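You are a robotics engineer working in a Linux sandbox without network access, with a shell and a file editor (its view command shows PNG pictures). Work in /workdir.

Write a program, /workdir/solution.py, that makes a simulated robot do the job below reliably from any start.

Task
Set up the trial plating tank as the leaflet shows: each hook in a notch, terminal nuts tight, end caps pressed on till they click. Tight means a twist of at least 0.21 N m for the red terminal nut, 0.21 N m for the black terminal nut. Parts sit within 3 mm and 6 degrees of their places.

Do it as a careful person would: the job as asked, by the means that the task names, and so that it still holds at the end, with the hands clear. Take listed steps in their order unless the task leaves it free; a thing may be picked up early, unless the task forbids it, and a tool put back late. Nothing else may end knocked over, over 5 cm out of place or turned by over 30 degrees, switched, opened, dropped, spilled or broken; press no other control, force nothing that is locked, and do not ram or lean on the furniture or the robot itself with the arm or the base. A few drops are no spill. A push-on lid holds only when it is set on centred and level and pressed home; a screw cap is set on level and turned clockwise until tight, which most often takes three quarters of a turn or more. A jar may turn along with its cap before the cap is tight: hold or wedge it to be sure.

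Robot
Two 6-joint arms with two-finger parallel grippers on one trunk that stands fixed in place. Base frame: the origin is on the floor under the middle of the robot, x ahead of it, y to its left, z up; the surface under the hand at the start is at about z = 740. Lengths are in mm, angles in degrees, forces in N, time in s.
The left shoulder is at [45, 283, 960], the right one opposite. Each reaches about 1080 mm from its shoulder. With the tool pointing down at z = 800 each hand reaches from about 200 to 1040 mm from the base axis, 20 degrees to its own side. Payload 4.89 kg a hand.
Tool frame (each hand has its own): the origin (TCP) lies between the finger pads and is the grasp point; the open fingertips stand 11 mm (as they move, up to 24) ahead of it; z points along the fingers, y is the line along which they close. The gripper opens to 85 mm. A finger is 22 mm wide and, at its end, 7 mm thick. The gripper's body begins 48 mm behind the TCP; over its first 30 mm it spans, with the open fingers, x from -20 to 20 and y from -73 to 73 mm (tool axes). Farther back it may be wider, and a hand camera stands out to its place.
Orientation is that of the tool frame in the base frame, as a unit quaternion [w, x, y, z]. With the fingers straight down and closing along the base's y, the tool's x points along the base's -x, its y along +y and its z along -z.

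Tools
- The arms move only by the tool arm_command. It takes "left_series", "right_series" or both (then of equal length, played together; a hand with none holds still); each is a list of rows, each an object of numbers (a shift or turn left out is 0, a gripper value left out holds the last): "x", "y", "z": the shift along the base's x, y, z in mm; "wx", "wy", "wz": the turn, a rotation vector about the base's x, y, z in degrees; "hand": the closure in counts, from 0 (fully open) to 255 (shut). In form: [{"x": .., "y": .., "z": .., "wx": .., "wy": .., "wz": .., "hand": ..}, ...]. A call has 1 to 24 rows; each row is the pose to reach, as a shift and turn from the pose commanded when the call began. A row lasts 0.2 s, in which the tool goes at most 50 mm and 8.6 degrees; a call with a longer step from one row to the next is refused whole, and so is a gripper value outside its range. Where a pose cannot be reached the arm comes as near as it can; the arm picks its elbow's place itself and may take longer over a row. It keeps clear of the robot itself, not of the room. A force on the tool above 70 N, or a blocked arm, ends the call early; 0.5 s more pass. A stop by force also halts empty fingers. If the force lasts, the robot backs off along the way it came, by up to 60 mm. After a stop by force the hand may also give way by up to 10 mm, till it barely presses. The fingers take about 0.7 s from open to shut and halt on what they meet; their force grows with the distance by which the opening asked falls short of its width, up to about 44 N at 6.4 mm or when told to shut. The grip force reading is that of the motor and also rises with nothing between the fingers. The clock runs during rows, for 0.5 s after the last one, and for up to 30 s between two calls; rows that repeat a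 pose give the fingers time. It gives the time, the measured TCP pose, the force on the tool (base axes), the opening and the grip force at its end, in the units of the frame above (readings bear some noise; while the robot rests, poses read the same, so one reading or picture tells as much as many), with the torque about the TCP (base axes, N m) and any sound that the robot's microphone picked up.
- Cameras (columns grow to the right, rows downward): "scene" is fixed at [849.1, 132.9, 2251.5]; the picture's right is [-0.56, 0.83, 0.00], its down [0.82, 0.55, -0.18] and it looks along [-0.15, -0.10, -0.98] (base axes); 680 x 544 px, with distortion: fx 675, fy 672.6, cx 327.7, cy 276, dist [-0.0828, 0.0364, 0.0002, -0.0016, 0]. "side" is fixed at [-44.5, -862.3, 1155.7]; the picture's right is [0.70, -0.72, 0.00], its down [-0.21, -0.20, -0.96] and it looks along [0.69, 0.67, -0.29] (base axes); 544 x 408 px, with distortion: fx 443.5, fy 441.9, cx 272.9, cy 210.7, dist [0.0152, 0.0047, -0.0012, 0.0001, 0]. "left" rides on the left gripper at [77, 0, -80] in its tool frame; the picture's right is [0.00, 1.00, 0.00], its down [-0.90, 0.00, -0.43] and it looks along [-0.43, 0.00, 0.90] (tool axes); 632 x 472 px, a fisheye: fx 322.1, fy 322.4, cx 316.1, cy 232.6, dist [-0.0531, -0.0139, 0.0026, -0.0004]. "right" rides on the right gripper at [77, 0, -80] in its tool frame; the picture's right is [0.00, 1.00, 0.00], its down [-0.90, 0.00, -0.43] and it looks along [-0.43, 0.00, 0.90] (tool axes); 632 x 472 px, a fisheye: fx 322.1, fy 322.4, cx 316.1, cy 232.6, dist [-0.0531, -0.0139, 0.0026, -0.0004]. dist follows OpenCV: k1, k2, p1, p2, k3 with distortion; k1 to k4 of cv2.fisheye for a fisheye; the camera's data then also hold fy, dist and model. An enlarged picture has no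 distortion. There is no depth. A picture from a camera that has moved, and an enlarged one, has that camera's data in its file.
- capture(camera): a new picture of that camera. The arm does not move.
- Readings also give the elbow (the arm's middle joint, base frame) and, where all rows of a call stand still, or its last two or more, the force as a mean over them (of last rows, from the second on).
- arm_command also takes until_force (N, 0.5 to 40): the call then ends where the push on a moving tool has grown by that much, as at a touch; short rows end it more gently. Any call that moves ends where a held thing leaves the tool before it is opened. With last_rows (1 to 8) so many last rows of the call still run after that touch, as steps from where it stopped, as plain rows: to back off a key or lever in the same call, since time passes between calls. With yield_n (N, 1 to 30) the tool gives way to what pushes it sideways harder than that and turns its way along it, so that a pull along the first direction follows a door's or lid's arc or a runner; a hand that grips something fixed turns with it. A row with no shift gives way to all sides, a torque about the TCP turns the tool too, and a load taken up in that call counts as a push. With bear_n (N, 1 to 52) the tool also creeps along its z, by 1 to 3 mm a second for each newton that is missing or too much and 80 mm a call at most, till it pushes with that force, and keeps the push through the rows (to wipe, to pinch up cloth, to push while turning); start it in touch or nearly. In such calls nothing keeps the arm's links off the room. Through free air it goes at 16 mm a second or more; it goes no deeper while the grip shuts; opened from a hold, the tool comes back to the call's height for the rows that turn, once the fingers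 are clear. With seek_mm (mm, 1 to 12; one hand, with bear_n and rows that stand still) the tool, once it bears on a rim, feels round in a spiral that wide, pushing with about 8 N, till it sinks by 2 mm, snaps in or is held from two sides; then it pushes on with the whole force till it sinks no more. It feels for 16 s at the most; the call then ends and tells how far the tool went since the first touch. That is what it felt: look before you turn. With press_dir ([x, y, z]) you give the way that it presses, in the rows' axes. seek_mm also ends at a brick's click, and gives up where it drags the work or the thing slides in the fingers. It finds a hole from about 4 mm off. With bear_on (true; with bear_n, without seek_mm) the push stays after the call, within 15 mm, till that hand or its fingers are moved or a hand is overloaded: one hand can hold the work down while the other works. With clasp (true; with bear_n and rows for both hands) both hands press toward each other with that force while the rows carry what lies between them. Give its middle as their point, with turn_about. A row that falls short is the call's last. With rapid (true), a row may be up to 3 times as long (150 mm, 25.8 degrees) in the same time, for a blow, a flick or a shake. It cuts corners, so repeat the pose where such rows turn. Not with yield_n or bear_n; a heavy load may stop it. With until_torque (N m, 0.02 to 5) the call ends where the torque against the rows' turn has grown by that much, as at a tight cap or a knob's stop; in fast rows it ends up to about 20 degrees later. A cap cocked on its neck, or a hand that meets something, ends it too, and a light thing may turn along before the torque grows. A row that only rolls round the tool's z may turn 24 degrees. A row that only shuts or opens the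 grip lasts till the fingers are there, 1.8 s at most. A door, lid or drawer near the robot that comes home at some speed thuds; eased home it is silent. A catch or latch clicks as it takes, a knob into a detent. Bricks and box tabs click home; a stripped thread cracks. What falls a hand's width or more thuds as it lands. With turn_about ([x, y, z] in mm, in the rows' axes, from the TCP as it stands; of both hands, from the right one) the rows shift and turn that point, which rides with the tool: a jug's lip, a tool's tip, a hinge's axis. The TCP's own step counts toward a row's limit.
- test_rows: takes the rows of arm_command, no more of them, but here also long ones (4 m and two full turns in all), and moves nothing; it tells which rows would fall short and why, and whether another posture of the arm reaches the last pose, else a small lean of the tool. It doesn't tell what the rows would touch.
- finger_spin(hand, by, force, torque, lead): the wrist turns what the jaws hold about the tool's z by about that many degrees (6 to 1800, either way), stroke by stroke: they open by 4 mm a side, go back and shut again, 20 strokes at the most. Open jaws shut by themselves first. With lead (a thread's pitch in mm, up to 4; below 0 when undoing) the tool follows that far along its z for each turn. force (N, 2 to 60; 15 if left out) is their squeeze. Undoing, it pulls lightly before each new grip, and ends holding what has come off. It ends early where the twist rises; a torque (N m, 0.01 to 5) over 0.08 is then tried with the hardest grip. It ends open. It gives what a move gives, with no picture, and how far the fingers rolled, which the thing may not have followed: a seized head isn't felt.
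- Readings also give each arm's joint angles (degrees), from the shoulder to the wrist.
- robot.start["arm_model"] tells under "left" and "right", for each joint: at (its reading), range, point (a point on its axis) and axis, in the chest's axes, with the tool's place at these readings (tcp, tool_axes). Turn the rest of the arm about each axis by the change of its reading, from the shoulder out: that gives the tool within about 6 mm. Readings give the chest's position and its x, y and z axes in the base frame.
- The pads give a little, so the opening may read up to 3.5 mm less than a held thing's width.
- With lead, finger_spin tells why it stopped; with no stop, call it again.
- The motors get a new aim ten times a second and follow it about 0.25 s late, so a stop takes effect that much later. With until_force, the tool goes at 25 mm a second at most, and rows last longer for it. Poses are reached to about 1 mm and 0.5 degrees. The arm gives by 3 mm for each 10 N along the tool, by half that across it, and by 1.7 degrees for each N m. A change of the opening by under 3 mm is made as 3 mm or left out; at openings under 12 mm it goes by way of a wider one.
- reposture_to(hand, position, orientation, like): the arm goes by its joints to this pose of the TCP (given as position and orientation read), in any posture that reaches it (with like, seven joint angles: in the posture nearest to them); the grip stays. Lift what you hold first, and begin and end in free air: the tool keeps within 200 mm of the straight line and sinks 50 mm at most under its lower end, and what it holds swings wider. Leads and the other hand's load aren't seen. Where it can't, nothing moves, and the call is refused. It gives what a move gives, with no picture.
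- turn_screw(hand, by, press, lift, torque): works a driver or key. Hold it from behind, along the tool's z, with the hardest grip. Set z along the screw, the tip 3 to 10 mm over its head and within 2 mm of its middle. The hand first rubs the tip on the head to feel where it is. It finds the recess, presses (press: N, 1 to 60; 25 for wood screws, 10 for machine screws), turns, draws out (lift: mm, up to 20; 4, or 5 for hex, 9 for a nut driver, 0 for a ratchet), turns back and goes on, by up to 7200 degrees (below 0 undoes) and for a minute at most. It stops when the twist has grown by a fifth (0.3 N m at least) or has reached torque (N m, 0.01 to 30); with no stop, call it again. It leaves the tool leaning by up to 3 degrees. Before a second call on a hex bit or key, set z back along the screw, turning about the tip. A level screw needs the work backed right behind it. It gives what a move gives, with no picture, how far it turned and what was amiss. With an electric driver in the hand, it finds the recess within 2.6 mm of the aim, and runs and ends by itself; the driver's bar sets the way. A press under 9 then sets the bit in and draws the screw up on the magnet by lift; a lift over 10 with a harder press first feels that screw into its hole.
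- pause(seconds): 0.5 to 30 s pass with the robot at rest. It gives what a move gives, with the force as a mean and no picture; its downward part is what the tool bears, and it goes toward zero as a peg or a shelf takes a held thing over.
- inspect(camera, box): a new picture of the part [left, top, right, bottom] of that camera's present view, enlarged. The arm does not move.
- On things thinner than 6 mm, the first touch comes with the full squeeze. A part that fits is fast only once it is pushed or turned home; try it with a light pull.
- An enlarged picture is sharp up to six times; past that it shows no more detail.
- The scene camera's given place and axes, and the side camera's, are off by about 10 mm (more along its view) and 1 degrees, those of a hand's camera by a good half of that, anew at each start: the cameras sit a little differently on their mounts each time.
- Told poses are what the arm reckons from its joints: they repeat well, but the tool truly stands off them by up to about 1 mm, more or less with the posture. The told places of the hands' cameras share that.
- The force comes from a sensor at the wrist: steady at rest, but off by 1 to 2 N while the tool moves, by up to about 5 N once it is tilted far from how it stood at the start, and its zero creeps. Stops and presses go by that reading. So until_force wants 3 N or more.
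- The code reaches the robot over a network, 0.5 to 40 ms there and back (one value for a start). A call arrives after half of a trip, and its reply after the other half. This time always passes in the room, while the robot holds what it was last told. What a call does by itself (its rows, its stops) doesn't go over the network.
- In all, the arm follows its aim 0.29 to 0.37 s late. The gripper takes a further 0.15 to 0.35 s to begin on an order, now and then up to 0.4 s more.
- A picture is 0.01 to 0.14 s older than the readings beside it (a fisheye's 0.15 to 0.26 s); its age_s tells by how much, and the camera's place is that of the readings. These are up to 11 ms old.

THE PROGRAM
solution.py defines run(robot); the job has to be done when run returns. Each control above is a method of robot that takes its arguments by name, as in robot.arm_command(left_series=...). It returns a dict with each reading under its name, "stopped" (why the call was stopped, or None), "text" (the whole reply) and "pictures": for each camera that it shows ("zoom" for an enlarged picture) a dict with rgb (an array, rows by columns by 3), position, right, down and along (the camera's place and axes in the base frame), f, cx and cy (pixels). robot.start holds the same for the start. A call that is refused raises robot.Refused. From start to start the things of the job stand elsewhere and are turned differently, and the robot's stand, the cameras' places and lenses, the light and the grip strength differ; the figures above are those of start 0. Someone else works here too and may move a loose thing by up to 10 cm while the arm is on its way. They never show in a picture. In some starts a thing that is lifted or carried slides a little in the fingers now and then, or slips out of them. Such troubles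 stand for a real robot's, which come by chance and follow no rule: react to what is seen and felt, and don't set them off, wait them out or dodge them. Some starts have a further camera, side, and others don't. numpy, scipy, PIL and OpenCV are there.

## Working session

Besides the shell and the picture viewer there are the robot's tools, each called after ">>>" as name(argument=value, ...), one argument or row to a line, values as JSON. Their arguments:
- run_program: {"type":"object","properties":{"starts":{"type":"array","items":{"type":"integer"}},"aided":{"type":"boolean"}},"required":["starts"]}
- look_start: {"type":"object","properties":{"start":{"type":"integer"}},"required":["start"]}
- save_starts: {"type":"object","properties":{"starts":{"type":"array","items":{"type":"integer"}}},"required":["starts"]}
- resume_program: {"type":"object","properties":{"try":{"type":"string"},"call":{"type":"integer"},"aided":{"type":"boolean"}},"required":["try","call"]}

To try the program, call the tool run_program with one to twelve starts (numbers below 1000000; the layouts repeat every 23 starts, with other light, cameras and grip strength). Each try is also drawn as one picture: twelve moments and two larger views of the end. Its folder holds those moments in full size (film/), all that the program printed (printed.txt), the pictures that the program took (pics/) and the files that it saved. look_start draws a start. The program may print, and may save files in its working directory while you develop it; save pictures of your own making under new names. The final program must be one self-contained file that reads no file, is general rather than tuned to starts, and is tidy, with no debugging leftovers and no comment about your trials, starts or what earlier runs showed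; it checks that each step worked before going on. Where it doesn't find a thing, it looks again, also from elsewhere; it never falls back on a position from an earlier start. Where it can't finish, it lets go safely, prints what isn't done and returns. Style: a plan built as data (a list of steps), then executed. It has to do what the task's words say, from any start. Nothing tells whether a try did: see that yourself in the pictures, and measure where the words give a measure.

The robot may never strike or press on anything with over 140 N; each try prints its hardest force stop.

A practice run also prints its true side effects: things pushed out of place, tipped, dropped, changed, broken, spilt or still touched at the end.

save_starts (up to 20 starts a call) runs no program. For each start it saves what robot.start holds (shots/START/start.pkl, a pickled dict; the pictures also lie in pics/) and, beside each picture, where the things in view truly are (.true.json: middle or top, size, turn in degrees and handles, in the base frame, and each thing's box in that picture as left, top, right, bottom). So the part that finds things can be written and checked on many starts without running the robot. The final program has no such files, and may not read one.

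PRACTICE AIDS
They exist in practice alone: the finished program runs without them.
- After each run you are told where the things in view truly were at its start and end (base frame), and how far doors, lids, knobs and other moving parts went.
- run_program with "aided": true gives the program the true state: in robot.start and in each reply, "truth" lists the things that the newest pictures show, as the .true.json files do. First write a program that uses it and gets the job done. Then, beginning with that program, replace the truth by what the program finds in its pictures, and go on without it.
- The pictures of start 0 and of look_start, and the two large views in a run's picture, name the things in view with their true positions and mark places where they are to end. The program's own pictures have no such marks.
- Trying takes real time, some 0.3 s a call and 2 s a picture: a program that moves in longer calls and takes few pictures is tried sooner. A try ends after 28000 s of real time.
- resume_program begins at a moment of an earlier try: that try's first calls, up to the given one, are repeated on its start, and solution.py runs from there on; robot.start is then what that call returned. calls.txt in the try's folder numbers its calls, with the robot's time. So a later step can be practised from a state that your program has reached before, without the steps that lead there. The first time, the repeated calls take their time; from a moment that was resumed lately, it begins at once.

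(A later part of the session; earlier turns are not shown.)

```bash
cd /workdir; cat src/70_grips.py src/75_room.py; cat w/o1.txt
```

```text
# ---------------------------------------------------------------------------------------------
# Grips. A hold is the tool's pose in the frame of the part that it holds.
# ---------------------------------------------------------------------------------------------

ALL_ROUND = bearing(np.arange(0, 180, 15))
GAPE, NARROW_GAPE = 14.0, 7.0


def grip_sites(kind):
    """Where a part may be pinched: a point between the pads, the axes along which they may close, the width."""
    if kind in HANGERS:
        thickness = np.ptp(SHAPES[kind].boxes[-1, :, 1])
        return ([((0, y, z), [EX], 20) for y, z in ((0, 6), (2, -4), (9.7, -14), (9.7, -24))]
                + [((0, 9.8, z), [EX], 38) for z in (-47, -65, -88)]
                + [((0, 0, 0), [EY], 23.4)] + [((0, 9.8, z), [EY], thickness) for z in (-55, -85)])
    if kind in BARS:
        ridges = SHAPES[kind].boxes[3:, :, 0].mean(1)
        return ([((x, 0, 7), [EY], 13.2) for x in (0, -18, 18, -36, 36, -65, 65)]
                + [((x, 0, 7.5), [EZ], 15) for x in ridges])
    if kind in SMALL:
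        height, width = SHAPES[kind].bounds[1, 2], 2 * SHAPES[kind].bounds[1, 0]
        return [((0, 0, 0.62 * height), ALL_ROUND, width), ((0, 0, height / 2), [EZ], height)]
    head, rod = {"heater": (26, 13.6), "thermometer": (32, 5.9), "air pipe": (24, 7.8)}[kind]
    return [((0, 0, 18 if kind == "heater" else 9), ALL_ROUND, head)] + [((0, 0, z), ALL_ROUND[::2], rod) for z in (-30, -60)]


def opens_round(shape, holds, opening, margin):
    """At which holds the open fingers get round a shape with that much to spare."""
    balls, free = gripper_balls(opening, True), np.ones(len(holds), bool)
    for back in (0, 10, 22, 45):
        free[free] = (shape.distance(apply(holds[free] @ shift(z=-back), balls[:, :3])) - balls[:, 3]).min(1) >= margin
    return free


def looseness(kind, holds, width):
    """A cost for each hold, from how little of the pads touches the part; infinite if it cannot be had."""
    shape, tip = SHAPES[kind], finger_reach(width)
    pad = np.array([(x, 0, tip - z) for x in range(-10, 11, 2) for z in np.r_[0.5:8, 9:36:2]])
    touch = np.all([shape.distance(apply(holds, pad + EY * side * (width / 2 - 0.5))) < 0 for side in SIDES], 0)
    weight = touch / np.maximum(touch.sum(1, keepdims=True), 1)
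    centre = weight @ pad
    grasp = np.sqrt((weight * norm(pad - centre[:, None]) ** 2).sum(1)) + 0.1
    bite = (touch * (tip - pad[:, 2])).max(1) + 0.1
    lever = norm(apply(inverse(holds), shape.middle[None])[:, 0] - centre)
    cost = 7 / bite + (0.12 if kind in BARS else 0.025) * lever / grasp + 0.08 * np.abs(centre[:, 0])
    usable = bite > 2
    usable[usable] = opens_round(shape, holds[usable], width + NARROW_GAPE, 2.5)
    return np.where(usable, cost, np.inf)


@cache
def grips(kind):
    """Holds, their widths and their costs."""
    found = []
    for anchor, axes, width in grip_sites(kind):
        ways = np.array([(apply(turn(axis, np.arange(0, 360, 15)), [EX if axis[2] else EZ])[:, 0], [axis] * 24) for axis in axes])
        z, y = ways.transpose(1, 0, 2, 3).reshape(2, -1, 3)
        depths = (-2, 1.5, 4, 7) if kind in SMALL + INSTRUMENTS else (0, 2, 3.5, 6, 10)
        holds = np.vstack([pose(frame(z, cross(y, z)), anchor + z * (depth - finger_reach(width))) for depth in depths])
        cost = looseness(kind, holds, width)
        holds, cost = holds[np.isfinite(cost)], cost[np.isfinite(cost)]
        found += [(holds @ turn(EZ, flip), np.full(len(cost), float(width)), cost) for flip in (0, 180)]
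    return tuple(np.concatenate(column) for column in zip(*found))


@cache
def attitudes():
    """Rotations of a tool that points anywhere from straight down to nearly level."""
    ways = np.array([bearing(a) * np.sin(t) - EZ * np.cos(t) for t in np.radians(np.arange(0.1, 76, 7.5))
                     for a in spread(0, 360, min(360, 9 / np.sin(t)))])
    R = (pose(frame(ways, (0.6, 0.1, 0.8)))[:, None] @ turn(EZ, np.arange(0, 360, 10)))[..., :3, :3].reshape(-1, 3, 3)
    return R[np.abs(R[:, 2, 1]) < 0.6]


def skewed_grips(part, admits):
    """Holds, widths and costs as from grips, but with the pads askew to the faces that they pinch.
    The part gives way or jams as they shut, so that these serve only to get it out into the open."""
    shape, found = part.shape, [(np.zeros((0, 4, 4)), [], [])]
    skin, R = shape.surface(0.6), part.pose[:3, :3].T @ attitudes()
    for anchor, axes, width in grip_sites(part.kind) + [((x, 0, 6), [EZ], 12) for x in (-10, 10) if part.kind in HANGERS]:
        axes = np.vstack([axes, np.negative(axes)])
        axes = axes[(R[:, :, 1] @ axes.T).argmax(1)]
        skew = angle_between(axes, R[:, :, 1])
        k = np.nonzero(skew < 47)[0]
        k = k[admits(part.pose @ pose(R[k], anchor) @ shift(z=-16), width)]
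        near = np.float32(skin - anchor)[norm(skin - anchor) < 40]
        x, y, z = np.float32(R[k]).transpose(2, 0, 1) @ near.T
        faces = [np.abs(axes[k] @ near.T - side * width / 2) < 0.8 for side in SIDES]
        lever = norm(shape.middle - anchor)
        for aside, depth in itertools.product((-6, 0, 6), (1, 4, 7, 11)):
            inside, well_inside = (np.abs(x - aside) < 11) & (z < depth), np.abs(x - aside) < 9
            ends = [np.where(inside, side * y, -99).max(1) for side in SIDES]
            bite = np.min([np.where(face & well_inside, depth - z, 0).max(1)
                           * (np.where(face & inside, side * y, -99).max(1) > end - 0.5)
                           for side, face, end in zip(SIDES, faces, ends)], 0)
            good = (bite > 3) & (sum(ends) < 70)
            spans = np.ceil(sum(ends)[good] / 3) * 3
            offsets = np.c_[np.full(len(spans), aside), (ends[1] - ends[0])[good] / 2, depth - finger_reach(spans)]
            found.append((pose(R[k[good]], anchor) @ pose(None, offsets), spans, skew[k[good]] / 15 + 8 / bite[good] + lever / 100))
    return tuple(np.concatenate(column) for column in zip(*found))


def squared(hold, width):
    """The turn, in a part's frame, that sets it square to the pads of a skewed hold."""
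    closing, pivot = hold[:3, 1], apply(hold, EZ * (finger_reach(width) - 4))
    axis = np.eye(3)[np.abs(closing).argmax()]
    R = Rotation.align_vectors([closing], [axis * np.sign(axis @ closing)])[0].as_matrix()
    return pose(R, pivot - R @ pivot)


def rests(kind):
    """The ways in which a part lies stable on the bench (which way is down in its frame), and how
    many further moves each of them calls for."""
    if kind in HANGERS:
        return [((0, -89, -20.5), 0), (EY, 0.3), ((47.5, 0, 9), 0.3), ((-47.5, 0, 9), 0.3)]
    if kind in BARS:
        return [(-EZ, 0), (EZ, 1)]
    around = bearing(np.arange(0, 360, 15))
    if kind in SMALL:
        return [(-EZ, 0), (EZ, 2)] + [(way, 1) for way in around]
    slope = {"heater": 0.068, "thermometer": 0.138, "air pipe": 0.047}[kind]
    return [(way - slope * EZ, 0) for way in around]


@dataclass(eq=False)
class Step:
    """Seat a part of a kind at a place in the tank's frame."""
    label: str
    kind: str
    place: tuple

    @property
    def turns(self):
        """How the part may be turned about the vertical."""
        return (0,) if self.kind in HANGERS else (0, 180) if self.kind in BARS + ("heater",) else range(0, 360, 15)

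    @property
    def entry(self):
        """How far over its seat the part is quite free."""
        return 125 if self.kind in HANGERS else 100 if self.kind in INSTRUMENTS else POST_TOP - self.place[2]

    @property
    def drops(self):
        """How far over its seat it may be let go."""
        return (0, 3, 6) if self.kind in HANGERS + INSTRUMENTS else (0,)


@dataclass
class Move:
    """What to do next with a part: pick, seat, pass, rest or slide it. The part is to be at the pose,
    and the arm's tool at the hold, its fingers open by gape more than the width."""
    cost: float
    action: str = None
    part: Thing = None
    arm: Arm = None
    pose: np.ndarray = None
    hold: np.ndarray = None
    width: float = 0.0
    gape: float = GAPE
    drop: float = 0.0
    way_out: np.ndarray = None
    skewed: bool = False


NO_MOVE = Move(np.inf)
PASS_COST, REST_COST, STAND_OFF, HOVER = 2.0, 4.5, 70.0, 25.0


def tilt_of(tools):
    return angle_between(tools[..., :3, 2], -EZ)


def strain(arm, tools, opening, stand_off, skip):
    """A cost for the tool at each pose, from its tilt and from how near it comes to things and
    to the joints' limits; infinite where it cannot be. A shift by stand_off must be free too, or
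    else the way back along the tool."""
    stand_off = -STAND_OFF * tools[:, :3, 2] if stand_off is None else stand_off
    world, q, cost = arm.rig.world, arm.joints(tools), (tilt_of(tools) / 55) ** 2
    cost += np.maximum(0, 1 - np.minimum(q - arm.limits[0], arm.limits[1] - q).min(1) / 15)
    cost[~np.isfinite(cost)] = np.inf
    balls, worst, snagged = gripper_balls(opening, True), np.full(len(tools), 9.0), np.zeros(len(tools), bool)
    for share in (0, 1, 0.15, 0.4, 0.7):
        k = np.nonzero(np.isfinite(cost))[0]
        there = moved(tools[k], share * np.broadcast_to(stand_off, (len(tools), 3))[k])
        centres = apply(there, balls[:, :3])
        gap = np.where((centres[..., 2] - balls[:, 3]).min(1) < world.top + 0.2, -1.0, 9.0)
        gap[gap > 0] = world.clearance(centres[gap > 0], balls[:, 3], skip, 5, bench=False, clutter=False)
        if share in (0, 1):
            links = arm.clearance(arm.joints(there[gap > 1]), False, opening, skip, links_only=not share)
            gap[gap > 1] = np.where(links > 4, gap[gap > 1], -1)
            snagged[k[gap > 1]] |= world.snags(centres[gap > 1, ::3], balls[::3, 3])
        worst[k] = np.minimum(worst[k], gap)
        cost[worst < 1] = np.inf
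    return cost + 0.3 * np.maximum(4.5 - worst, 0) + 2.5 * snagged


def share_well(hold, width, theirs, their_width):
    """Can a gripper come, shut and open at their hold while another has this hold on the same part?"""
    own, fingers, to_own = gripper_balls(width, True), finger_shape(width), inverse(hold) @ theirs
    for gape, back in ((GAPE, 0), (0, 0), (GAPE, 25)):
        balls = gripper_balls(their_width + gape, True)
        centres = apply(to_own @ shift(z=-back), balls[:, :3])
        if ((fingers.distance(centres) - balls[:, 3]).min() < 2.5
                or (cdist(centres, own[:, :3]) - balls[:, 3:] - own[:, 3]).min() < 3):
            return False
    return True


def cheapest(moves):
    return min(moves, key=lambda move: move.cost, default=NO_MOVE)


def along_legs(legs):
    """Shifts, about 5 mm apart, along a way."""
    corners = np.cumsum(legs, 0)
    return np.vstack([np.linspace(a, b, int(norm(b - a) / 5) + 2)[1:] for a, b in zip([0 * EZ, *corners], corners)])


class Planner:
    """Chooses the moves that take one part to the seat of a step; with no step, to a free place on the bench."""

    def __init__(self, rig, part, step=None, skewed=False):
        self.rig, self.world, self.part, self.step, self.skewed = rig, rig.world, part, step, skewed
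        self.skip, self._takers, self._part_costs = (part,), {}, {}
        self.holds, self.widths, self.costs = skewed_grips(part, self.admits) if skewed else grips(part.kind)

    def admits(self, tools, opening):
        """A rough test: which tool poses are within reach and not deep in anything."""
        balls, free = gripper_balls(opening), np.any([arm.reaches(tools) for arm in self.rig.arms], 0)
        free[free] = self.world.clearance(apply(tools[free], balls[:, :3]), balls[:, 3], self.skip, 3, clutter=False) > -12
        return free

    # --- what to do with the part in hand

    def seating(self, arm, hold, width):
        """The best way to seat the part with this hold."""
        step = self.step
        if step is None or not self.suits(hold[None], width)[0]:
            return NO_MOVE
        seats = self.world.tank.pose @ shift(*step.place) @ turn(EZ, np.array(step.turns))
        for drop in step.drops:
            tools = moved(seats, drop * EZ) @ hold
            cost = strain(arm, tools, width + 10, (step.entry + HOVER) * EZ, self.skip) + 0.15 * drop
            usable = np.isfinite(cost)
            cost[usable] = np.maximum(cost[usable], strain(arm, tools[usable], width + 10, None, self.skip))
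            if np.isfinite(cost).any():
                effort = np.nan_to_num(np.abs(arm.joints(tools)[:, 5])) / 400
                return Move(cost.min(), "seat", self.part, arm, seats[(cost + effort).argmin()], hold, width, drop=drop)
        return NO_MOVE

    def suits(self, holds, widths):
        """Which holds can seat this kind of part at all."""
        kind, tilt = self.part.kind, tilt_of(holds)
        tips = holds[:, :3, 3] + holds[:, :3, 2] * np.reshape(finger_reach(widths), (-1, 1))
        if kind in SMALL:
            return (tilt < 4) & (tips[:, 2] > 6) & (norm(tips[:, :2]) < (1.8 if kind in NUTS else 6))
        if kind in BARS:
            return (tilt < 50) & (np.abs(holds[:, 1, 1]) > 0.9) & (np.abs(tips[:, 0]) < 45)
        return (tilt < 50) & (tips[:, 2] > (-15 if kind in HANGERS else -4))

    def takers(self, arm):
        """The best ways for an arm to seat the part if it may take it as it likes."""
        if arm not in self._takers:
            options = np.nonzero(self.suits(self.holds, self.widths))[0] if self.step else np.zeros(0, int)
            if len(self.step.turns if self.step else ()) > 2:
                options = options[np.abs(self.holds[options, 1, 1]) > 0.999]
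            merit = self.costs[options] + (tilt_of(self.holds[options]) / 55) ** 2
            moves = [(k, self.seating(arm, self.holds[k], self.widths[k]))
                     for k in options[np.argsort(merit)][:140 if self.part.kind in BARS else 14]]
            self._takers[arm] = sorted(((move.cost + self.costs[k], move) for k, move in moves if move.action),
                                       key=lambda pair: pair[0])
        return self._takers[arm]

    def passing(self, arm, hold, width, limit):
        """The best way to hand the part to the other arm for seating."""
        rolls = turn(EZ, np.arange(0, 360, 45) if self.step and len(self.step.turns) > 2 else np.zeros(1))
        tries = 0
        for cost, taker in self.takers(arm.other):
            if cost + PASS_COST >= limit or tries > 5:
                break
            for theirs in rolls @ taker.hold:
                if share_well(hold, width, theirs, taker.width) and share_well(theirs, taker.width, hold, width):
                    tries += 1
                    strain, where = self.meeting(arm, hold, width, theirs, taker.width)
                    if np.isfinite(strain):
                        return Move(cost + PASS_COST + strain, "pass", self.part, arm.other, where, theirs, taker.width)
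        return NO_MOVE

    def meeting(self, arm, hold, width, theirs, their_width):
        """Cost and pose of the part at which both arms can have their holds on it."""
        level = frame(-(hold[:3, 2] + theirs[:3, 2]) + 1e-3, hold[:3, 2] - theirs[:3, 2] + 1e-3 * EX).T
        turns = np.array([turn(EZ, np.arange(0, 360, 20)) @ turn(EX, a) @ turn(EY, b) @ pose(level)
                          for a in (0, -35, 35, -70, 70) for b in (0, -25, 25)]).reshape(-1, 4, 4)
        places = np.array([(x, y, self.world.top + z) for x in (400, 500) for y in (0, -150, 150) for z in (170, 280)])
        poses = moved(turns @ shift(*-self.part.shape.middle), places[:, None]).reshape(-1, 4, 4)
        over_tank = (np.abs(apply(inverse(self.world.tank.pose), places)[:, :2]) < (190, 150)).all(1)
        cost = np.repeat((places[:, 2] - self.world.top) / 500 + over_tank, len(turns))
        sides = ((arm, hold, width), (arm.other, theirs, their_width))
        for one, its, _ in sides:
            for tools in (poses @ its, poses @ its @ shift(z=-STAND_OFF)):
                q = one.joints(tools)
                cost += 0.1 * (tilt_of(tools) / 55) ** 2 + np.maximum(0, 1 - np.minimum(q - one.limits[0], one.limits[1] - q).min(1) / 20)
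        best = np.argsort(cost)[:min(60, np.isfinite(cost).sum())]
        for k in np.array_split(best, 4):
            if not len(k):
                break
            joints = [one.joints(poses[k] @ its) for one, its, _ in sides]
            (a, a_sizes), (b, b_sizes) = (one.balls(q, size + GAPE, False) for (one, _, size), q in zip(sides, joints))
            apart = norm(a[:, :, None] - b[:, None]) - a_sizes[:, None] - b_sizes
            gap = np.minimum(apart[:, :LINKS].min((1, 2)), apart[:, :, :LINKS].min((1, 2)))
            for one, its, size in sides:
                for back in (0, STAND_OFF):
                    gap = np.minimum(gap, one.clearance(one.joints(poses[k] @ its @ shift(z=-back)), False, size + GAPE, self.skip))
            gap = np.minimum(gap, self.world.clearance(apply(poses[k], self.part.shape.sparse_skin), 0, self.skip))
            if gap.max() > 25:
                return cost[k[(gap > 25).argmax()]], poses[k[(gap > 25).argmax()]]
        return np.inf, None

    @cached_property
    def free_places(self):
        """The two roomiest places near the front of the bench."""
        cells = np.array([(x, y, self.world.top + 8) for x in range(350, 520, 25) for y in range(-500, 500, 25)], float)
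        merit = self.world.gaps(cells, 0, self.skip, 150, bench=False) - np.abs(cells[:, :2] - (420, 0)) @ (0.1, 0.08)
        first = cells[merit.argmax()]
        return first, cells[(merit - 1e3 * (norm(cells - first) < 180)).argmax()]

    def resting(self, arm, hold, width):
        """The best way to put the part down where it is easy to take up again; at worst just as it hangs."""
        shape, balls, poses, cost = self.part.shape, gripper_balls(width + GAPE, True), [], []
        for down, further in rests(self.part.kind) + [(hold[:3, 2], 3)]:
            lying = pose(frame(-unit(down), (0.6, 0.1, 0.8)).T) @ shift(*-shape.middle)
            lying = moved(lying, EZ * (1 - apply(lying, shape.skin)[:, 2].min()))
            tool = lying @ hold
            rise, slope = max(0, 0.5 + (balls[:, 3] - apply(tool, balls[:, :3])[:, 2]).max()), abs(tool[2, 1])
            if tilt_of(tool) < 78 and slope < 0.7 and rise < 15:
                poses += [moved(turn(EZ, np.arange(0, 360, 30)) @ lying, (*place[:2], self.world.top + rise))
                          for place in self.free_places]
                cost += [REST_COST * (1 + further) + slope + rise / (1 if self.part.kind in SMALL else 8)] * 24
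        if not poses:
            return NO_MOVE
        poses, cost = np.vstack(poses), np.array(cost)
        cost += 0.15 * np.maximum(0, 30 - self.world.clearance(apply(poses, shape.sparse_skin), 0, self.skip, bench=False))
        cost += strain(arm, poses @ hold, width + GAPE, None, self.skip)
        return Move(cost.min(), "rest", self.part, arm, poses[cost.argmin()], hold, width) if np.isfinite(cost.min()) else NO_MOVE

    def onward(self, arm, hold, width, limit=np.inf):
        """The best next move for an arm that has this hold on the part."""
        best = self.seating(arm, hold, width)
        best = replace(best, cost=best.cost + self.mistrust(hold))
        if min(best.cost, limit) > PASS_COST + 0.5:
            best = cheapest([best, self.passing(arm, hold, width, min(best.cost, limit))])
        if min(best.cost, limit) > REST_COST:
            best = cheapest([best, self.resting(arm, hold, width)])
        return best

    def mistrust(self, holds):
        """A cost for holds like those that have failed."""
        return sum(1.5 * np.exp(-norm(holds[..., :3, 3] - failed[:3, 3]) / 12) for failed in self.part.failed)

    # --- getting the part out

    @cached_property
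    def holders(self):
        """The stand or the tank, if the part is an instrument that sticks in one of their holes."""
        rod = apply(self.part.pose, np.linspace(0, self.part.shape.bounds[0, 2], 30)[:, None] * EZ)
        return [thing for thing in self.world.all("stand", "tank") if self.part.kind in INSTRUMENTS and thing.distance(rod).min() < -1.5]

    @cached_property
    def ways(self):
        """Ways out to try, as tuples of legs, the plainest first."""
        lengthwise = self.part.pose[:3, 2] * np.sign(self.part.pose[2, 2])
        if self.holders:
            return [(tuple(lengthwise * 125),)]
        nearest = min(self.world.all(*FIXTURES), key=lambda fixture: fixture.distance(self.part.middle)[0])
        ways = [[lift * EZ] for lift in (70, 140)] + [[3 * EZ, run * lengthwise, 70 * EZ] for run in (50, 130)]
        ways += [[rise * EZ, run * way, lift * EZ] for run in (12, 40, 90, 160) for rise in (4, 22, 50) for lift in (70, 140)
                 for way in bearing(heading(nearest.pose) + np.arange(0, 360, 30))]
        return [tuple(map(tuple, legs)) for legs in ways]

    def part_cost(self, legs):
        """What it costs to move the part alone along the legs: it may brush loose parts, and nothing else."""
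        if legs not in self._part_costs:
            skin, shifts, loose = self.part.skin, along_legs(legs), self.world.loose
            skip, cost = [self.part, *loose, *self.holders], np.inf
            allowed = self.world.clearance(skin, 0, skip, 2, bench=False, clutter=False) - 1
            if (self.world.clearance(skin + shifts[-1], 0, self.skip, 12) > 10
                    and self.world.clearance(skin + shifts[:, None], 0, skip, 2, bench=False, clutter=False).min() > allowed):
                brushed = self.world.clearance(skin + shifts[:, None], 0, [self.part, *self.world.without(*loose)], 2,
                                               bench=False, clutter=False).min() < -1
                cost = norm(np.array(legs)).sum() / 400 + 0.15 * len(legs) + 2 * brushed
            self._part_costs[legs] = cost
        return self._part_costs[legs]

    def way_out(self, arm, hold, width):
        """Cost and corners (as shifts) of the best way to take the part out into free air."""
        tool, balls, best = self.part.pose @ hold, gripper_balls(width, True), (np.inf, None)
        skip = [self.part, *self.world.loose]
        turned_skin = apply(self.part.pose @ squared(hold, width), self.part.shape.skin) if self.skewed else None
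        backward = [] if self.holders else [((0, 0, 5), tuple(-130 * tool[:3, 2]))]
        for number, legs in enumerate(self.ways[:2] + backward + self.ways[2:]):
            if best[0] < 1 + number / 40:
                break
            cost = self.part_cost(legs)
            if cost >= best[0]:
                continue
            shifts = along_legs(legs)
            tools = moved(tool, shifts[::-2])
            if (arm.reaches(tools).all() and arm.clearance(arm.joints(tools[:1]), False, width, self.skip)[0] > 4
                    and self.world.clearance(apply(tools, balls[:, :3]), balls[:, 3], skip, 3, clutter=False).min() > 0.2
                    and not (self.skewed and self.world.clearance(turned_skin + shifts[shifts[:, 2] > 55, None], 0, skip, 3,
                                                                  bench=False, clutter=False).min(initial=3) < 1)):
                best = cost, np.cumsum(legs, 0)
        return best

    def approaches(self, numbers):
        """Those of the numbered holds at which the open fingers can get: cost, arm, number and gape."""
        options, tools = [], self.part.pose @ self.holds[numbers]
        for arm, width in itertools.product(self.rig.arms, np.unique(self.widths[numbers])):
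            k = np.nonzero(self.widths[numbers] == width)[0]
            for gape, extra in ((GAPE, 0), (NARROW_GAPE, 1)):
                cost = strain(arm, tools[k], width + gape, None, self.skip) + self.costs[numbers[k]] + extra
                cost += 3 * np.abs(tools[k, 2, 1]) * (abs(self.part.pose[2, 2]) < 0.3) + self.mistrust(self.holds[numbers[k]])
                options += [(c, arm, j, gape) for c, j in zip(cost, numbers[k]) if np.isfinite(c)]
                k = k[~np.isfinite(cost)]
        return sorted(options, key=lambda option: option[0])

    def picking(self):
        """The best way to pick the part up from where it lies."""
        tools, best, tried = self.part.pose @ self.holds, NO_MOVE, []
        numbers = np.nonzero((tilt_of(tools) < 80) & (np.abs(tools[:, 2, 1]) < 0.6))[0]
        numbers = numbers[np.argsort(self.costs[numbers] + self.mistrust(self.holds[numbers]))]
        for batch in np.array_split(numbers, len(numbers) // 3000 + 1):
            for cost, arm, k, gape in [] if best.action else self.approaches(batch):
                hold, width = self.holds[k], self.widths[k]
                if cost + (0 if self.step else REST_COST) >= best.cost or len(tried) > 100:
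                    break
                if not opens_round(self.part.shape, hold[None], width + gape, 1)[0] or any(
                        one is arm and dot(hold[:3, :3], other[:3, :3]).min() > 0.99 and norm(hold[:3, 3] - other[:3, 3]) < 9
                        for one, other in tried):
                    continue
                onward = self.onward(arm, hold, width, best.cost - cost).cost
                tried += [(arm, hold)] * bool(np.isfinite(onward))
                if cost + onward < best.cost:
                    extra, way_out = self.way_out(arm, hold, width)
                    best = cheapest([best, Move(cost + onward + extra, "pick", self.part, arm, self.part.pose, hold, width, gape,
                                                way_out=way_out, skewed=self.skewed)])
        return best


# ---------------------------------------------------------------------------------------------
# Making room for a part that lies too cramped for a plain grip
# ---------------------------------------------------------------------------------------------

HANDLES = {  # where the fingertips go to pinch a fixture from above, the line of closing, the width
    "rack": [((x, y, 103), EY, 14) for x in (0, -45, 45) for y in (-33, 33)] + [((x, 0, 100), EX, 10) for x in (-113, 113)],
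    "tank": [((0, -101.4, 106), EY, 5.8), ((0, 81.1, 113), EY, 47.1), ((-126, 0.7, 113), EX, 38), ((126, 0.7, 113), EX, 38)],
}
FAIR, SLIDE_COST = 10.0, 3.0


def sliding(rig, fixture, goal):
    """The best way to slide a fixture to a pose. It had better not sweep anything along."""
    world, way, best = rig.world, goal[:3, 3] - fixture.pose[:3, 3], NO_MOVE
    riders, poses = world.riders(fixture), between(fixture.pose, goal, 10)
    skin, skip = apply(poses, fixture.shape.surface(4)), [fixture, *riders]
    if world.clearance(skin, 0, [*skip, *world.loose], 5, bench=False, clutter=False).min() < 2 or skin[..., 0].min() < 300:
        return NO_MOVE
    swept = sum(fixture.shape.distance(apply(inverse(poses), part.skin)).min() < min(fixture.distance(part.skin).min(), 1) - 1.5
                for part in world.loose if part not in riders)
    cost = SLIDE_COST + norm(way) / 100 + 3 * swept + 5 * world.snags(skin, 3).any() + (fixture.kind == "tank")
    for (tip, axis, width), flip, arm in itertools.product(HANDLES[fixture.kind], SIDES, rig.arms):
        hold = pose(frame(-EZ, cross(flip * axis, -EZ)), tip + EZ * finger_reach(width))
        effort = (strain(arm, fixture.pose[None] @ hold, width + 10, None, [fixture])[0]
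                  + strain(arm, poses @ hold, width + 10, None, [*skip, *world.loose]).max()
                  + 5 * (1 - abs(unit(way) @ fixture.pose[:3, :3] @ axis)) + norm(cross(hold[:3, 3], axis)[2:]) / 100)
        best = cheapest([best, Move(cost + effort, "slide", fixture, arm, goal, hold, width, 10)])
    return best


def taking_out(rig, part):
    """The best way to pick a part up just to put it down in the open."""
    move = Planner(rig, part).picking()
    return move if move.cost < FAIR else cheapest([move, Planner(rig, part, skewed=True).picking()])


def sliding_clear(rig, part, neighbours):
    """The best way to slide the rack or the tank so that a part can be got at, its neighbours aside."""
    world, best = rig.world, NO_MOVE
    slides = [sliding(rig, fixture, fixture.pose @ shift(*distance * way)) for fixture in world.all(*HANDLES)
              if fixture.distance(part.middle)[0] < 300 for way in bearing(np.arange(0, 360, 90)) for distance in (60, 110, 160)]
    for skewed in (False, True):
        for slide in sorted(slides, key=lambda move: move.cost):
            if slide.cost + REST_COST + 2 * skewed < best.cost:
                with world.supposing(neighbours):
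                    world.carry(slide.part, slide.pose)
                    after = Planner(rig, part, skewed=skewed).picking().cost
                best = cheapest([best, replace(slide, cost=slide.cost + after)])
    return best


def making_room(rig, part, waiting=()):
    """The best next move to get a cramped part into the open: take it with a skewed grip, take a
    neighbour away, or slide a fixture. The waiting parts are those that this one is in the way of."""
    world, best = rig.world, taking_out(rig, part)
    if best.cost < FAIR:
        return best
    gaps = {other: other.distance(part.skin).min() for other in world.loose if other is not part and other not in waiting}
    neighbours = sorted((other for other in gaps if gaps[other] < 90), key=gaps.get)
    if neighbours:
        with world.supposing(neighbours):
            alone = taking_out(rig, part).cost
        if alone < best.cost - 1:
            for other in neighbours:
                move = making_room(rig, other, (*waiting, part))
                if move.action:
                    return move
    slide = sliding_clear(rig, part, neighbours)
    return slide if slide.cost < best.cost + 1 else best


0 spssssssssssppsppKpRp< 64s k10 rack[-60, -1]c9
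1 spssssssrsssrrrrrrrrLsppprppTKp< 86s tank[-60, 3]c13 k8
2 sssssssrpsssrrrrrrrrLppRpsprprs< 79s 7:c14 rack[0, -110]c10 18:c10
3 spsssrsssssrrrrrrrrLrrrrrrrrLpppsprprp 149s 5:c9
4 spssssssrssrrrrrrrrLrrrrrrrrLpppsspKp 148s 8:c10 k8
```

```bash
cd /workdir; cat src/80_work.py src/90_job.py; cat w/p4.py; cat w/trace.py w/x1.py w/cfg.py w/mk.py
```

```text
# ---------------------------------------------------------------------------------------------
# Carrying the moves out
# ---------------------------------------------------------------------------------------------

IN_FINGERS = (8, 0.7, 8, 1.5, 20, 1.5)
ON_BENCH = (4, 4, 0.7, 1, 1, 5)
HOVER, PLAIN = 25.0, 0.33


def differ(A, B):
    """How far apart two poses are: shift in mm and turn in degrees."""
    return norm(A[:3, 3] - B[:3, 3]), norm(rotvec(A[:3, :3] @ B[:3, :3].T))


class Worker:
    def __init__(self, rig, scout):
        self.rig, self.scout, self.world = rig, scout, rig.world

    @property
    def carrier(self):
        return next((arm for arm in self.rig.arms if arm.held), None)

    def seated(self, step):
        return next((thing for thing in self.world.things if thing.seat is step), None)

    def do(self, step):
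        for _ in range(12):
            if self.seated(step):
                return True
            try:
                self.advance(step)
            except Setback as setback:
                trace('SETBACK', str(setback))
                if 'no move' in str(setback):
                    return False
                self.recover()
        return False

    def advance(self, step):
        """Make the next move towards a step's end."""
        arm = self.carrier
        if arm:
            move = Planner(self.rig, arm.held, step).onward(arm, inverse(arm.grip), arm.width)
        else:
            if step.kind in self.scout.missing() and all(part.seat for part in self.world.all(step.kind)):
                self.scout.search(step.kind, self.world.tank.middle)
            move = cheapest(Planner(self.rig, part, step).picking() for part in self.world.all(step.kind) if not part.seat)
        if not move.action:
            raise Setback("no move was found")
        {"pick": self.pick, "pass": self.hand_over, "rest": self.put_down, "seat": self.seat}[move.action](move, step)

    def recover(self):
        for arm in self.rig.arms:
            if arm.held and not self.holds(arm):
                part, place = arm.held, apply(arm.pose @ arm.grip, arm.held.shape.middle)
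                arm.held = None
                self.scout.search(part.kind, place)

    # --- seeing

    def holds(self, arm):
        return abs(arm.opening - arm.width + 1.5) < 3.5

    def sight(self, arm, part):
        """Is the part still where it was seen? Mends its pose."""
        view, others = arm.picture(apply(part.pose, part.shape.sparse_skin), 25), self.world.without(part)
        T, tally = fit(part.shape, part.pose, [view], others, (2, 1.2, 0.7, 0.5), ON_BENCH)
        trace('sight', support(tally), T[:3, 3] - part.pose[:3, 3], differ(T, part.pose))
        if support(tally) < PLAIN or norm(apply(T, part.shape.middle) - part.middle) > 3:
            return False
        part.pose = T
        return True

    def gauge(self, arm, views=None):
        """Measure how the part sits in the fingers."""
        part = arm.held
        views = views or [arm.picture(apply(arm.pose @ arm.grip, part.shape.sparse_skin), 25)]
        tool, found = arm.pose, []
        for swings in ((0,), (-8, 8, -16, 16, -26, 26, -38, 38, -52, 52)):
            for swing in swings:
                guess = tool @ shift(z=14) @ turn(EY, swing) @ shift(z=-14) @ arm.grip
                T, tally = fit(part.shape, guess, views, (), (3, 1.8, 1, 0.6, 0.4), IN_FINGERS, tool[:3, :3], apply(tool, 14 * EZ))
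                found.append((support(tally), T))
            score, T = max(found, key=lambda pair: pair[0])
            if score > 0.5:
                break
        D = inverse(tool) @ T @ inverse(arm.grip)
        trace('gauge', score, D[:3, 3], rotvec(D[:3, :3]), arm.opening)
        note(views[0], [(part.shape, T)])
        if score > PLAIN:
            arm.grip = inverse(tool) @ T
        return score > PLAIN

    def locate_tank(self, view, arm):
        """Mend the tank's pose, and that of all that is seated on it."""
        tank = self.world.tank
        others = self.world.without(tank) + [Thing("load", arm.held.shape, arm.pose @ arm.grip)]
        T, tally = fit(tank.shape, tank.pose, [view], others, (2.5, 1.5, 0.8, 0.5), (4, 4, 0.05, 0.01, 0.01, 1))
        trace('tank', support(tally), T[:3, 3] - tank.pose[:3, 3], differ(T, tank.pose))
        note(view, [(tank.shape, T), (arm.held.shape, arm.pose @ arm.grip)])
        change = T @ inverse(tank.pose)
        for thing in self.world.things:
            if thing is tank or thing.seat:
                thing.pose = change @ thing.pose

    # --- touching

    def feel(self, arm, goal, force=6.0, step=2.0):
        """Go straight to a pose, slowly, or until the tool meets something. Gives what is left of the way."""
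        stopped = arm.follow(between(arm.pose, goal, step, 2), until_force=force)
        trace('feel', stopped and stopped[:60], goal[:3, 3] - arm.pose[:3, 3], arm.reading('ft_force'))
        return arm.miss(goal)[0]

    def take(self, arm, part, tool, width):
        """Go in from the stand-off and close the fingers on the part."""
        arm.line(tool @ shift(z=-40))
        arm.settle(tool @ shift(z=-40))
        if self.feel(arm, tool, 8, 4) > 2.5:
            raise Setback(f"the fingers were stopped on their way to the {part.kind}")
        arm.spread(0)
        arm.width = width
        trace('closed', arm.opening, width, arm.reading('ft_force'), arm.reading('grasp_force'))
        if not self.holds(arm):
            raise Setback(f"the fingers did not close on the {part.kind}")

    def let_go(self, arm, gape):
        """Open the fingers and draw them back. Gives the part, which stays where it is."""
        part, arm.held = arm.held, None
        part.pose = arm.pose @ arm.grip
        arm.spread(arm.width + gape)
        self.feel(arm, arm.pose @ shift(z=-STAND_OFF), 12, 5)
        return part

    # --- the four moves

    def pick(self, move, step):
        arm, part = move.arm, move.part
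        arm.spread(move.width + move.gape)
        arm.travel(part.pose @ move.hold @ shift(z=-STAND_OFF))
        if not self.sight(arm, part) and not part.confirmed:
            part.confirmed = self.scout.confirm(part)
            return
        part.confirmed, tool = False, part.pose @ move.hold
        try:
            self.take(arm, part, tool, move.width)
        except Setback:
            part.failed.append(move.hold)
            arm.spread(move.width + move.gape)
            self.feel(arm, tool @ shift(z=-STAND_OFF), 15, 5)
            self.scout.confirm(part)
            raise
        self.world.things.remove(part)
        here = arm.pose
        arm.held, arm.grip = part, inverse(here) @ part.pose
        arm.grip[1, 3] = inverse(move.hold)[1, 3]
        for corner in move.way_out:
            if self.feel(arm, moved(here, corner), 20, 5) > 4:
                raise Setback(f"the {part.kind} did not come free")
        self.gauge(arm)

    def hand_over(self, move, step):
        taker, giver, part = move.arm, move.arm.other, move.part
        taker.spread(move.width + GAPE)
        giver.travel(move.pose @ inverse(giver.grip))
        taker.travel(move.pose @ move.hold @ shift(z=-STAND_OFF))
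        points = apply(giver.pose @ giver.grip, part.shape.sparse_skin)
        views = [arm.picture(points, 25) for arm in (taker, giver)]
        for view in views:
            view.blinds = [one.blinds[0] for one in views]
        self.gauge(giver, views)
        T = giver.pose @ giver.grip
        self.take(taker, part, T @ move.hold, move.width)
        self.let_go(giver, GAPE)
        taker.held, taker.grip = part, inverse(taker.pose) @ T
        giver.park()
        self.gauge(taker)

    def put_down(self, move, step):
        arm = move.arm
        arm.travel(moved(move.pose, 40 * EZ) @ move.hold)
        self.gauge(arm)
        self.feel(arm, moved(move.pose, 6 * EZ) @ inverse(arm.grip), 6, 5)
        self.feel(arm, moved(move.pose, -4 * EZ) @ inverse(arm.grip), 3, 1)
        part = self.let_go(arm, GAPE)
        part.failed = []
        self.world.things.append(part)
        part.confirmed = self.scout.confirm(part)

    def seat(self, move, step):
        arm, part = move.arm, move.part
        place = inverse(self.world.tank.pose) @ move.pose
        hover = moved(move.pose, (step.entry + HOVER) * EZ)
        arm.travel(hover @ move.hold)
        view = arm.picture(np.vstack([apply(hover, part.shape.sparse_skin), disc(move.pose[:3, 3], 50)]), 25)
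        self.gauge(arm, [view])
        self.locate_tank(view, arm)
        seat, hold = self.world.tank.pose @ place, inverse(arm.grip)
        if step.kind in HANGERS:
            aside = 5 * seat[:3, 1]
            arm.line(moved(seat, step.entry * EZ + aside) @ hold)
            self.feel(arm, moved(seat, 27 * EZ + aside) @ hold, 6, 5)
            top = 25
        else:
            top = step.entry + 5
        arm.line(moved(seat, top * EZ) @ hold)
        arm.settle(moved(seat, top * EZ) @ hold)
        self.feel(arm, moved(seat, (top - 16) * EZ) @ hold, 5, 1.5) if top > 20 else None
        if top > 40:
            self.feel(arm, moved(seat, 8 * EZ) @ hold, 6, 5)
        self.feel(arm, moved(seat, (move.drop or -2) * EZ) @ hold, 5, 1.5)
        trace('height', (inverse(seat) @ arm.pose @ arm.grip)[:3, 3])
        if step.kind in NUTS:
            for _ in range(4):
                r = self.rig.call("finger_spin", hand=arm.name, by=1050, force=20, torque=0.3, lead=1.25)
                trace(str({k: v for k, v in r.items() if k[:4] not in ('left', 'righ', 'ches', 'text', 'pict')}))
                trace('height', (inverse(seat) @ arm.pose @ arm.grip)[:3, 3], arm.reading('wrist_torque'))
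                if r['fingers rolled'] < 800:
                    break
        if step.kind == "cap":
            self.feel(arm, moved(seat, -12 * EZ) @ hold, 32, 1)
            trace(str(self.rig.readings.get('heard')))
            trace('height', (inverse(seat) @ arm.pose @ arm.grip)[:3, 3])
        self.let_go(arm, 10)
        part.pose, part.seat = seat, step
        self.world.things.append(part)
        view = arm.picture(apply(seat, part.shape.sparse_skin), 25)
        T, tally = fit(part.shape, seat, [view], self.world.without(part), (3, 1.5, 0.7, 0.5), (3, 3, 3, 3, 3, 5))
        trace('check', support(tally), (inverse(seat) @ T)[:3, 3], rotvec((inverse(seat) @ T)[:3, :3]))
        note(view, [(part.shape, T)])


# ---------------------------------------------------------------------------------------------
# The job, in the leaflet's order
# ---------------------------------------------------------------------------------------------

ON_BAR, IN_NOTCH = DECK + BAR_END, DECK + NOTCH
PLAN = [
    Step("heater in its hole", "heater", (-70, HOLE_Y, DECK)),
    Step("thermometer in its hole", "thermometer", (0, HOLE_Y, DECK)),
    Step("air pipe in its hole", "air pipe", (70, HOLE_Y, DECK)),
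    Step("front anode bar", "anode bar", (0, FRONT_Y, DECK)),
    Step("cathode bar", "cathode bar", (0, MIDDLE_Y, DECK)),
    Step("back anode bar", "anode bar", (0, BACK_Y, DECK)),
    Step("front red nut", "red nut", (POST_X, FRONT_Y, ON_BAR)),
    Step("black nut", "black nut", (-POST_X, MIDDLE_Y, ON_BAR)),
    Step("back red nut", "red nut", (POST_X, BACK_Y, ON_BAR)),
    Step("front end cap", "cap", (-POST_X, FRONT_Y, ON_BAR)),
    Step("middle end cap", "cap", (POST_X, MIDDLE_Y, ON_BAR)),
    Step("back end cap", "cap", (-POST_X, BACK_Y, ON_BAR)),
    *(Step(f"panel at {x} mm", "panel", (x, MIDDLE_Y, IN_NOTCH)) for x in (-60, 0, 60)),
    *(Step(f"{name} anode at {x} mm", "anode", (x, y, IN_NOTCH))
      for name, y in (("front", FRONT_Y), ("back", BACK_Y)) for x in (-40, 40)),
]
from p1 import *
def sim(s):
    rig=world_of(s); W=rig.world; out=[]; t=time.time(); code=''
    for n,step in enumerate(PLAN[:19]):
        for it in range(8):
            parts=[p for p in W.loose if p.kind==step.kind]
            if not parts: code+='?'; break
            m=cheapest(Planner(rig,p,step).picking() for p in parts)
            if m.action:
                p=m.part; o=Planner(rig,p,step).onward(m.arm,m.hold,m.width); code+=o.action[0]
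                if m.cost>9: out.append(f'{n}:c{m.cost:.0f}')
                if o.action=='rest': p.pose=o.pose; continue
                p.pose=W.tank.pose@shift(*step.place); p.seat=step; break
            for p in parts:
                m=making_room(rig,p)
                if m.action: break
            if not m.action:
                code+='X'; out.append(f'{n}:{p.kind}{p.middle.round().astype(int).tolist()}'); p.pose=W.tank.pose@shift(*step.place); p.seat=step; break
            if m.action=='slide':
                code+=m.part.kind[0].upper(); out.append(f'{m.part.kind}{(m.pose-m.part.pose)[:2,3].round().astype(int).tolist()}c{m.cost:.0f}'); m.part.home=m.part.pose if m.part.home is None else m.part.home; W.carry(m.part,m.pose)
            else:
                code+='K' if m.skewed else 'N'; out.append(f'k{m.cost:.0f}'); m.part.pose=Planner(rig,m.part).onward(m.arm,m.hold,m.width).pose
        else: code+='L'
    for f in W.things:
        if f.home is not None: m=sliding(rig,f,f.home); code+='<' if m.action else '!'; W.carry(f,f.home)
    print(s,code,f'{time.time()-t:.0f}s',' '.join(out),flush=True)
if __name__=='__main__':
    for s in map(int,sys.argv[1:]): sim(s)
# ---- dev tracing (never in the final program)
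import json as _json, time as _time, pickle as _pickle, traceback as _tb
_LOG=dict(views=[]); _OUT=open('trace.txt','w'); _T0=_time.time(); _RIG=[]; _DEPTH=[0]; _TAG=['over']; _CALLS=[0]
def _fmt(v):
    if isinstance(v,Thing): return '<%s %s z%s s%.2f>'%(v.kind,np.round(v.middle).astype(int).tolist() if v.pose is not None else '',np.round(v.pose[:3,2],2).tolist(),v.score)
    if isinstance(v,Move): return _desc(v)
    if isinstance(v,Arm): return v.name
    if isinstance(v,np.ndarray): return str(np.round(v[:3,3],1).tolist()) if v.shape==(4,4) else str(np.round(v,2).tolist()) if v.size<7 else 'arr'
    if isinstance(v,(list,tuple)): return '['+' '.join(map(_fmt,v))+']' if len(v)<8 and not any(isinstance(x,View) for x in v) else 'n%d'%len(v)
    if isinstance(v,(float,np.floating)): return '%.2f'%v
    if isinstance(v,(str,int,bool,np.bool_,type(None))): return str(v)
    return getattr(v,'label',type(v).__name__)
def trace(*a):
    _OUT.write('%4d c%d p%d %s%s\n'%(_RIG[0].readings['time_s'] if _RIG else 0,_CALLS[0],len(_LOG['views']),' '*_DEPTH[0],' '.join(map(_fmt,a)))); _OUT.flush()
def _wrap(cls,name,before=True):
    f=getattr(cls,name)
    def g(self,*a,**k):
        if before: trace('>',name,*a)
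        _DEPTH[0]+=1
        try: r=f(self,*a,**k)
        except Setback as e: _DEPTH[0]-=1; trace('!',name,str(e)); raise
        _DEPTH[0]-=1
        if r is not None and (before or len(r)): trace('=',name,r)
        return r
    setattr(cls,name,g)
_pic=Arm.picture
def _picture(self,*a,**k):
    v=_pic(self,*a,**k); _CALLS[0]+=1
    _LOG['views'].append(dict(hand=self.name,tag='over' if not a else 'close',pos=self.reading('position').tolist(),opening=self.opening,call=_CALLS[0])); return v
Arm.picture=_picture
_call=Rig.call
def _rcall(self,name,**k):
    if not _RIG: _RIG.append(self)
    r=_call(self,name,**k); _CALLS[0]+=1
    if r['stopped'] and 'until_force' not in k: trace('STOPPED',name,str(r['stopped']))
    return r
Rig.call=_rcall
def dump(rig,name='state'):
    _json.dump(_LOG,open('log.json','w'))
    _pickle.dump(dict(things=[(t.kind,t.pose,t.score,getattr(t.seat,'label',None)) for t in rig.world.things],top=rig.world.top,cal=[(a.mount,a.zeros) for a in rig.arms],clutter=None if rig.world.clutter is None else rig.world.clutter.data),open(name+'.pkl','wb'))
for _n in ('confirm','comb','search'): _wrap(Scout,_n)
_wrap(Finder,'find',False)

def _desc(m):
    if not m.action: return 'NONE'
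    h=m.hold; tip=h[:3,3]+h[:3,2]*finger_reach(m.width)
    return f"{m.action} {m.part.kind} {m.arm.name[0]} c{m.cost:.1f} w{m.width:.0f} tip{tip.round().astype(int).tolist()} rel{tilt_of(h):.0f} tilt{tilt_of(m.pose@h):.0f} at{m.pose[:3,3].round().astype(int).tolist()}"+(f" drop{m.drop}" if m.drop else '')+(' narrow' if m.gape<GAPE else '')
_NOTES=[0]
def note(view,items):
    im=view.rgb[:,:,::-1].copy()
    for k,(shape,T) in enumerate(items):
        p,_=visible_edges(shape,T,view)
        for q in view.project(apply(T,p))[0]: cv2.circle(im,tuple((q*16).astype(int)),14,[(255,0,255),(0,255,0)][k%2],-1,cv2.LINE_AA,4)
    _NOTES[0]+=1; cv2.imwrite('n%03d_c%d.jpg'%(_NOTES[0],_CALLS[0]),im); trace('note',_NOTES[0])
def _key(start): return '%d_%d_%d'%(start['left_position'][0]*10,start['right_position'][1]*10,start['pictures']['scene']['position'][0]*10)
def surveyed(robot):
    import os
    rig=Rig(robot); scout=Scout(rig); f='/workdir/cache/%s.pkl'%_key(robot.start); _RIG.append(rig)
    if os.path.exists(f):
        S=_pickle.load(open(f,'rb'))
        for a,c in zip(rig.arms,S['cal']): a.mount,a.zeros=c
        rig.world.things=[Thing(k,SHAPES[k],T,sc) for k,T,sc,_ in S['things']]; rig.world.top=S['top']; rig.world.clutter=cKDTree(S['clutter'])
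    else:
        scout.survey(); dump(rig,f[:-4])
    dump(rig,'survey')
    return rig,scout
for _n in ('pick','hand_over','put_down','seat','recover'): _wrap(Worker,_n)
def run(robot):
    import os; trace(os.getcwd())
    rig,scout=surveyed(robot); worker=Worker(rig,scout)
    try:
        for k in STEPS:
            trace('STEP',k,PLAN[k]); print(k,worker.do(PLAN[k]),end=' ')
        for arm in rig.arms: arm.park()
    except Exception: trace(_tb.format_exc()); print(_tb.format_exc()[-400:])
    dump(rig); print(int(_time.time()-_T0),int(_time.process_time()))
STEPS=[]
import glob,sys
def source(): return ''.join(open(f).read() for f in sorted(glob.glob('/workdir/src/*.py')))
if __name__=='__main__':
    s=source()
    for f in sys.argv[1:]: s+='\n\n'+open(f).read()
    open('/workdir/solution.py','w').write(s.rstrip()+'\n'); compile(s,'solution.py','exec'); print(s.count('\n'),'lines')
```

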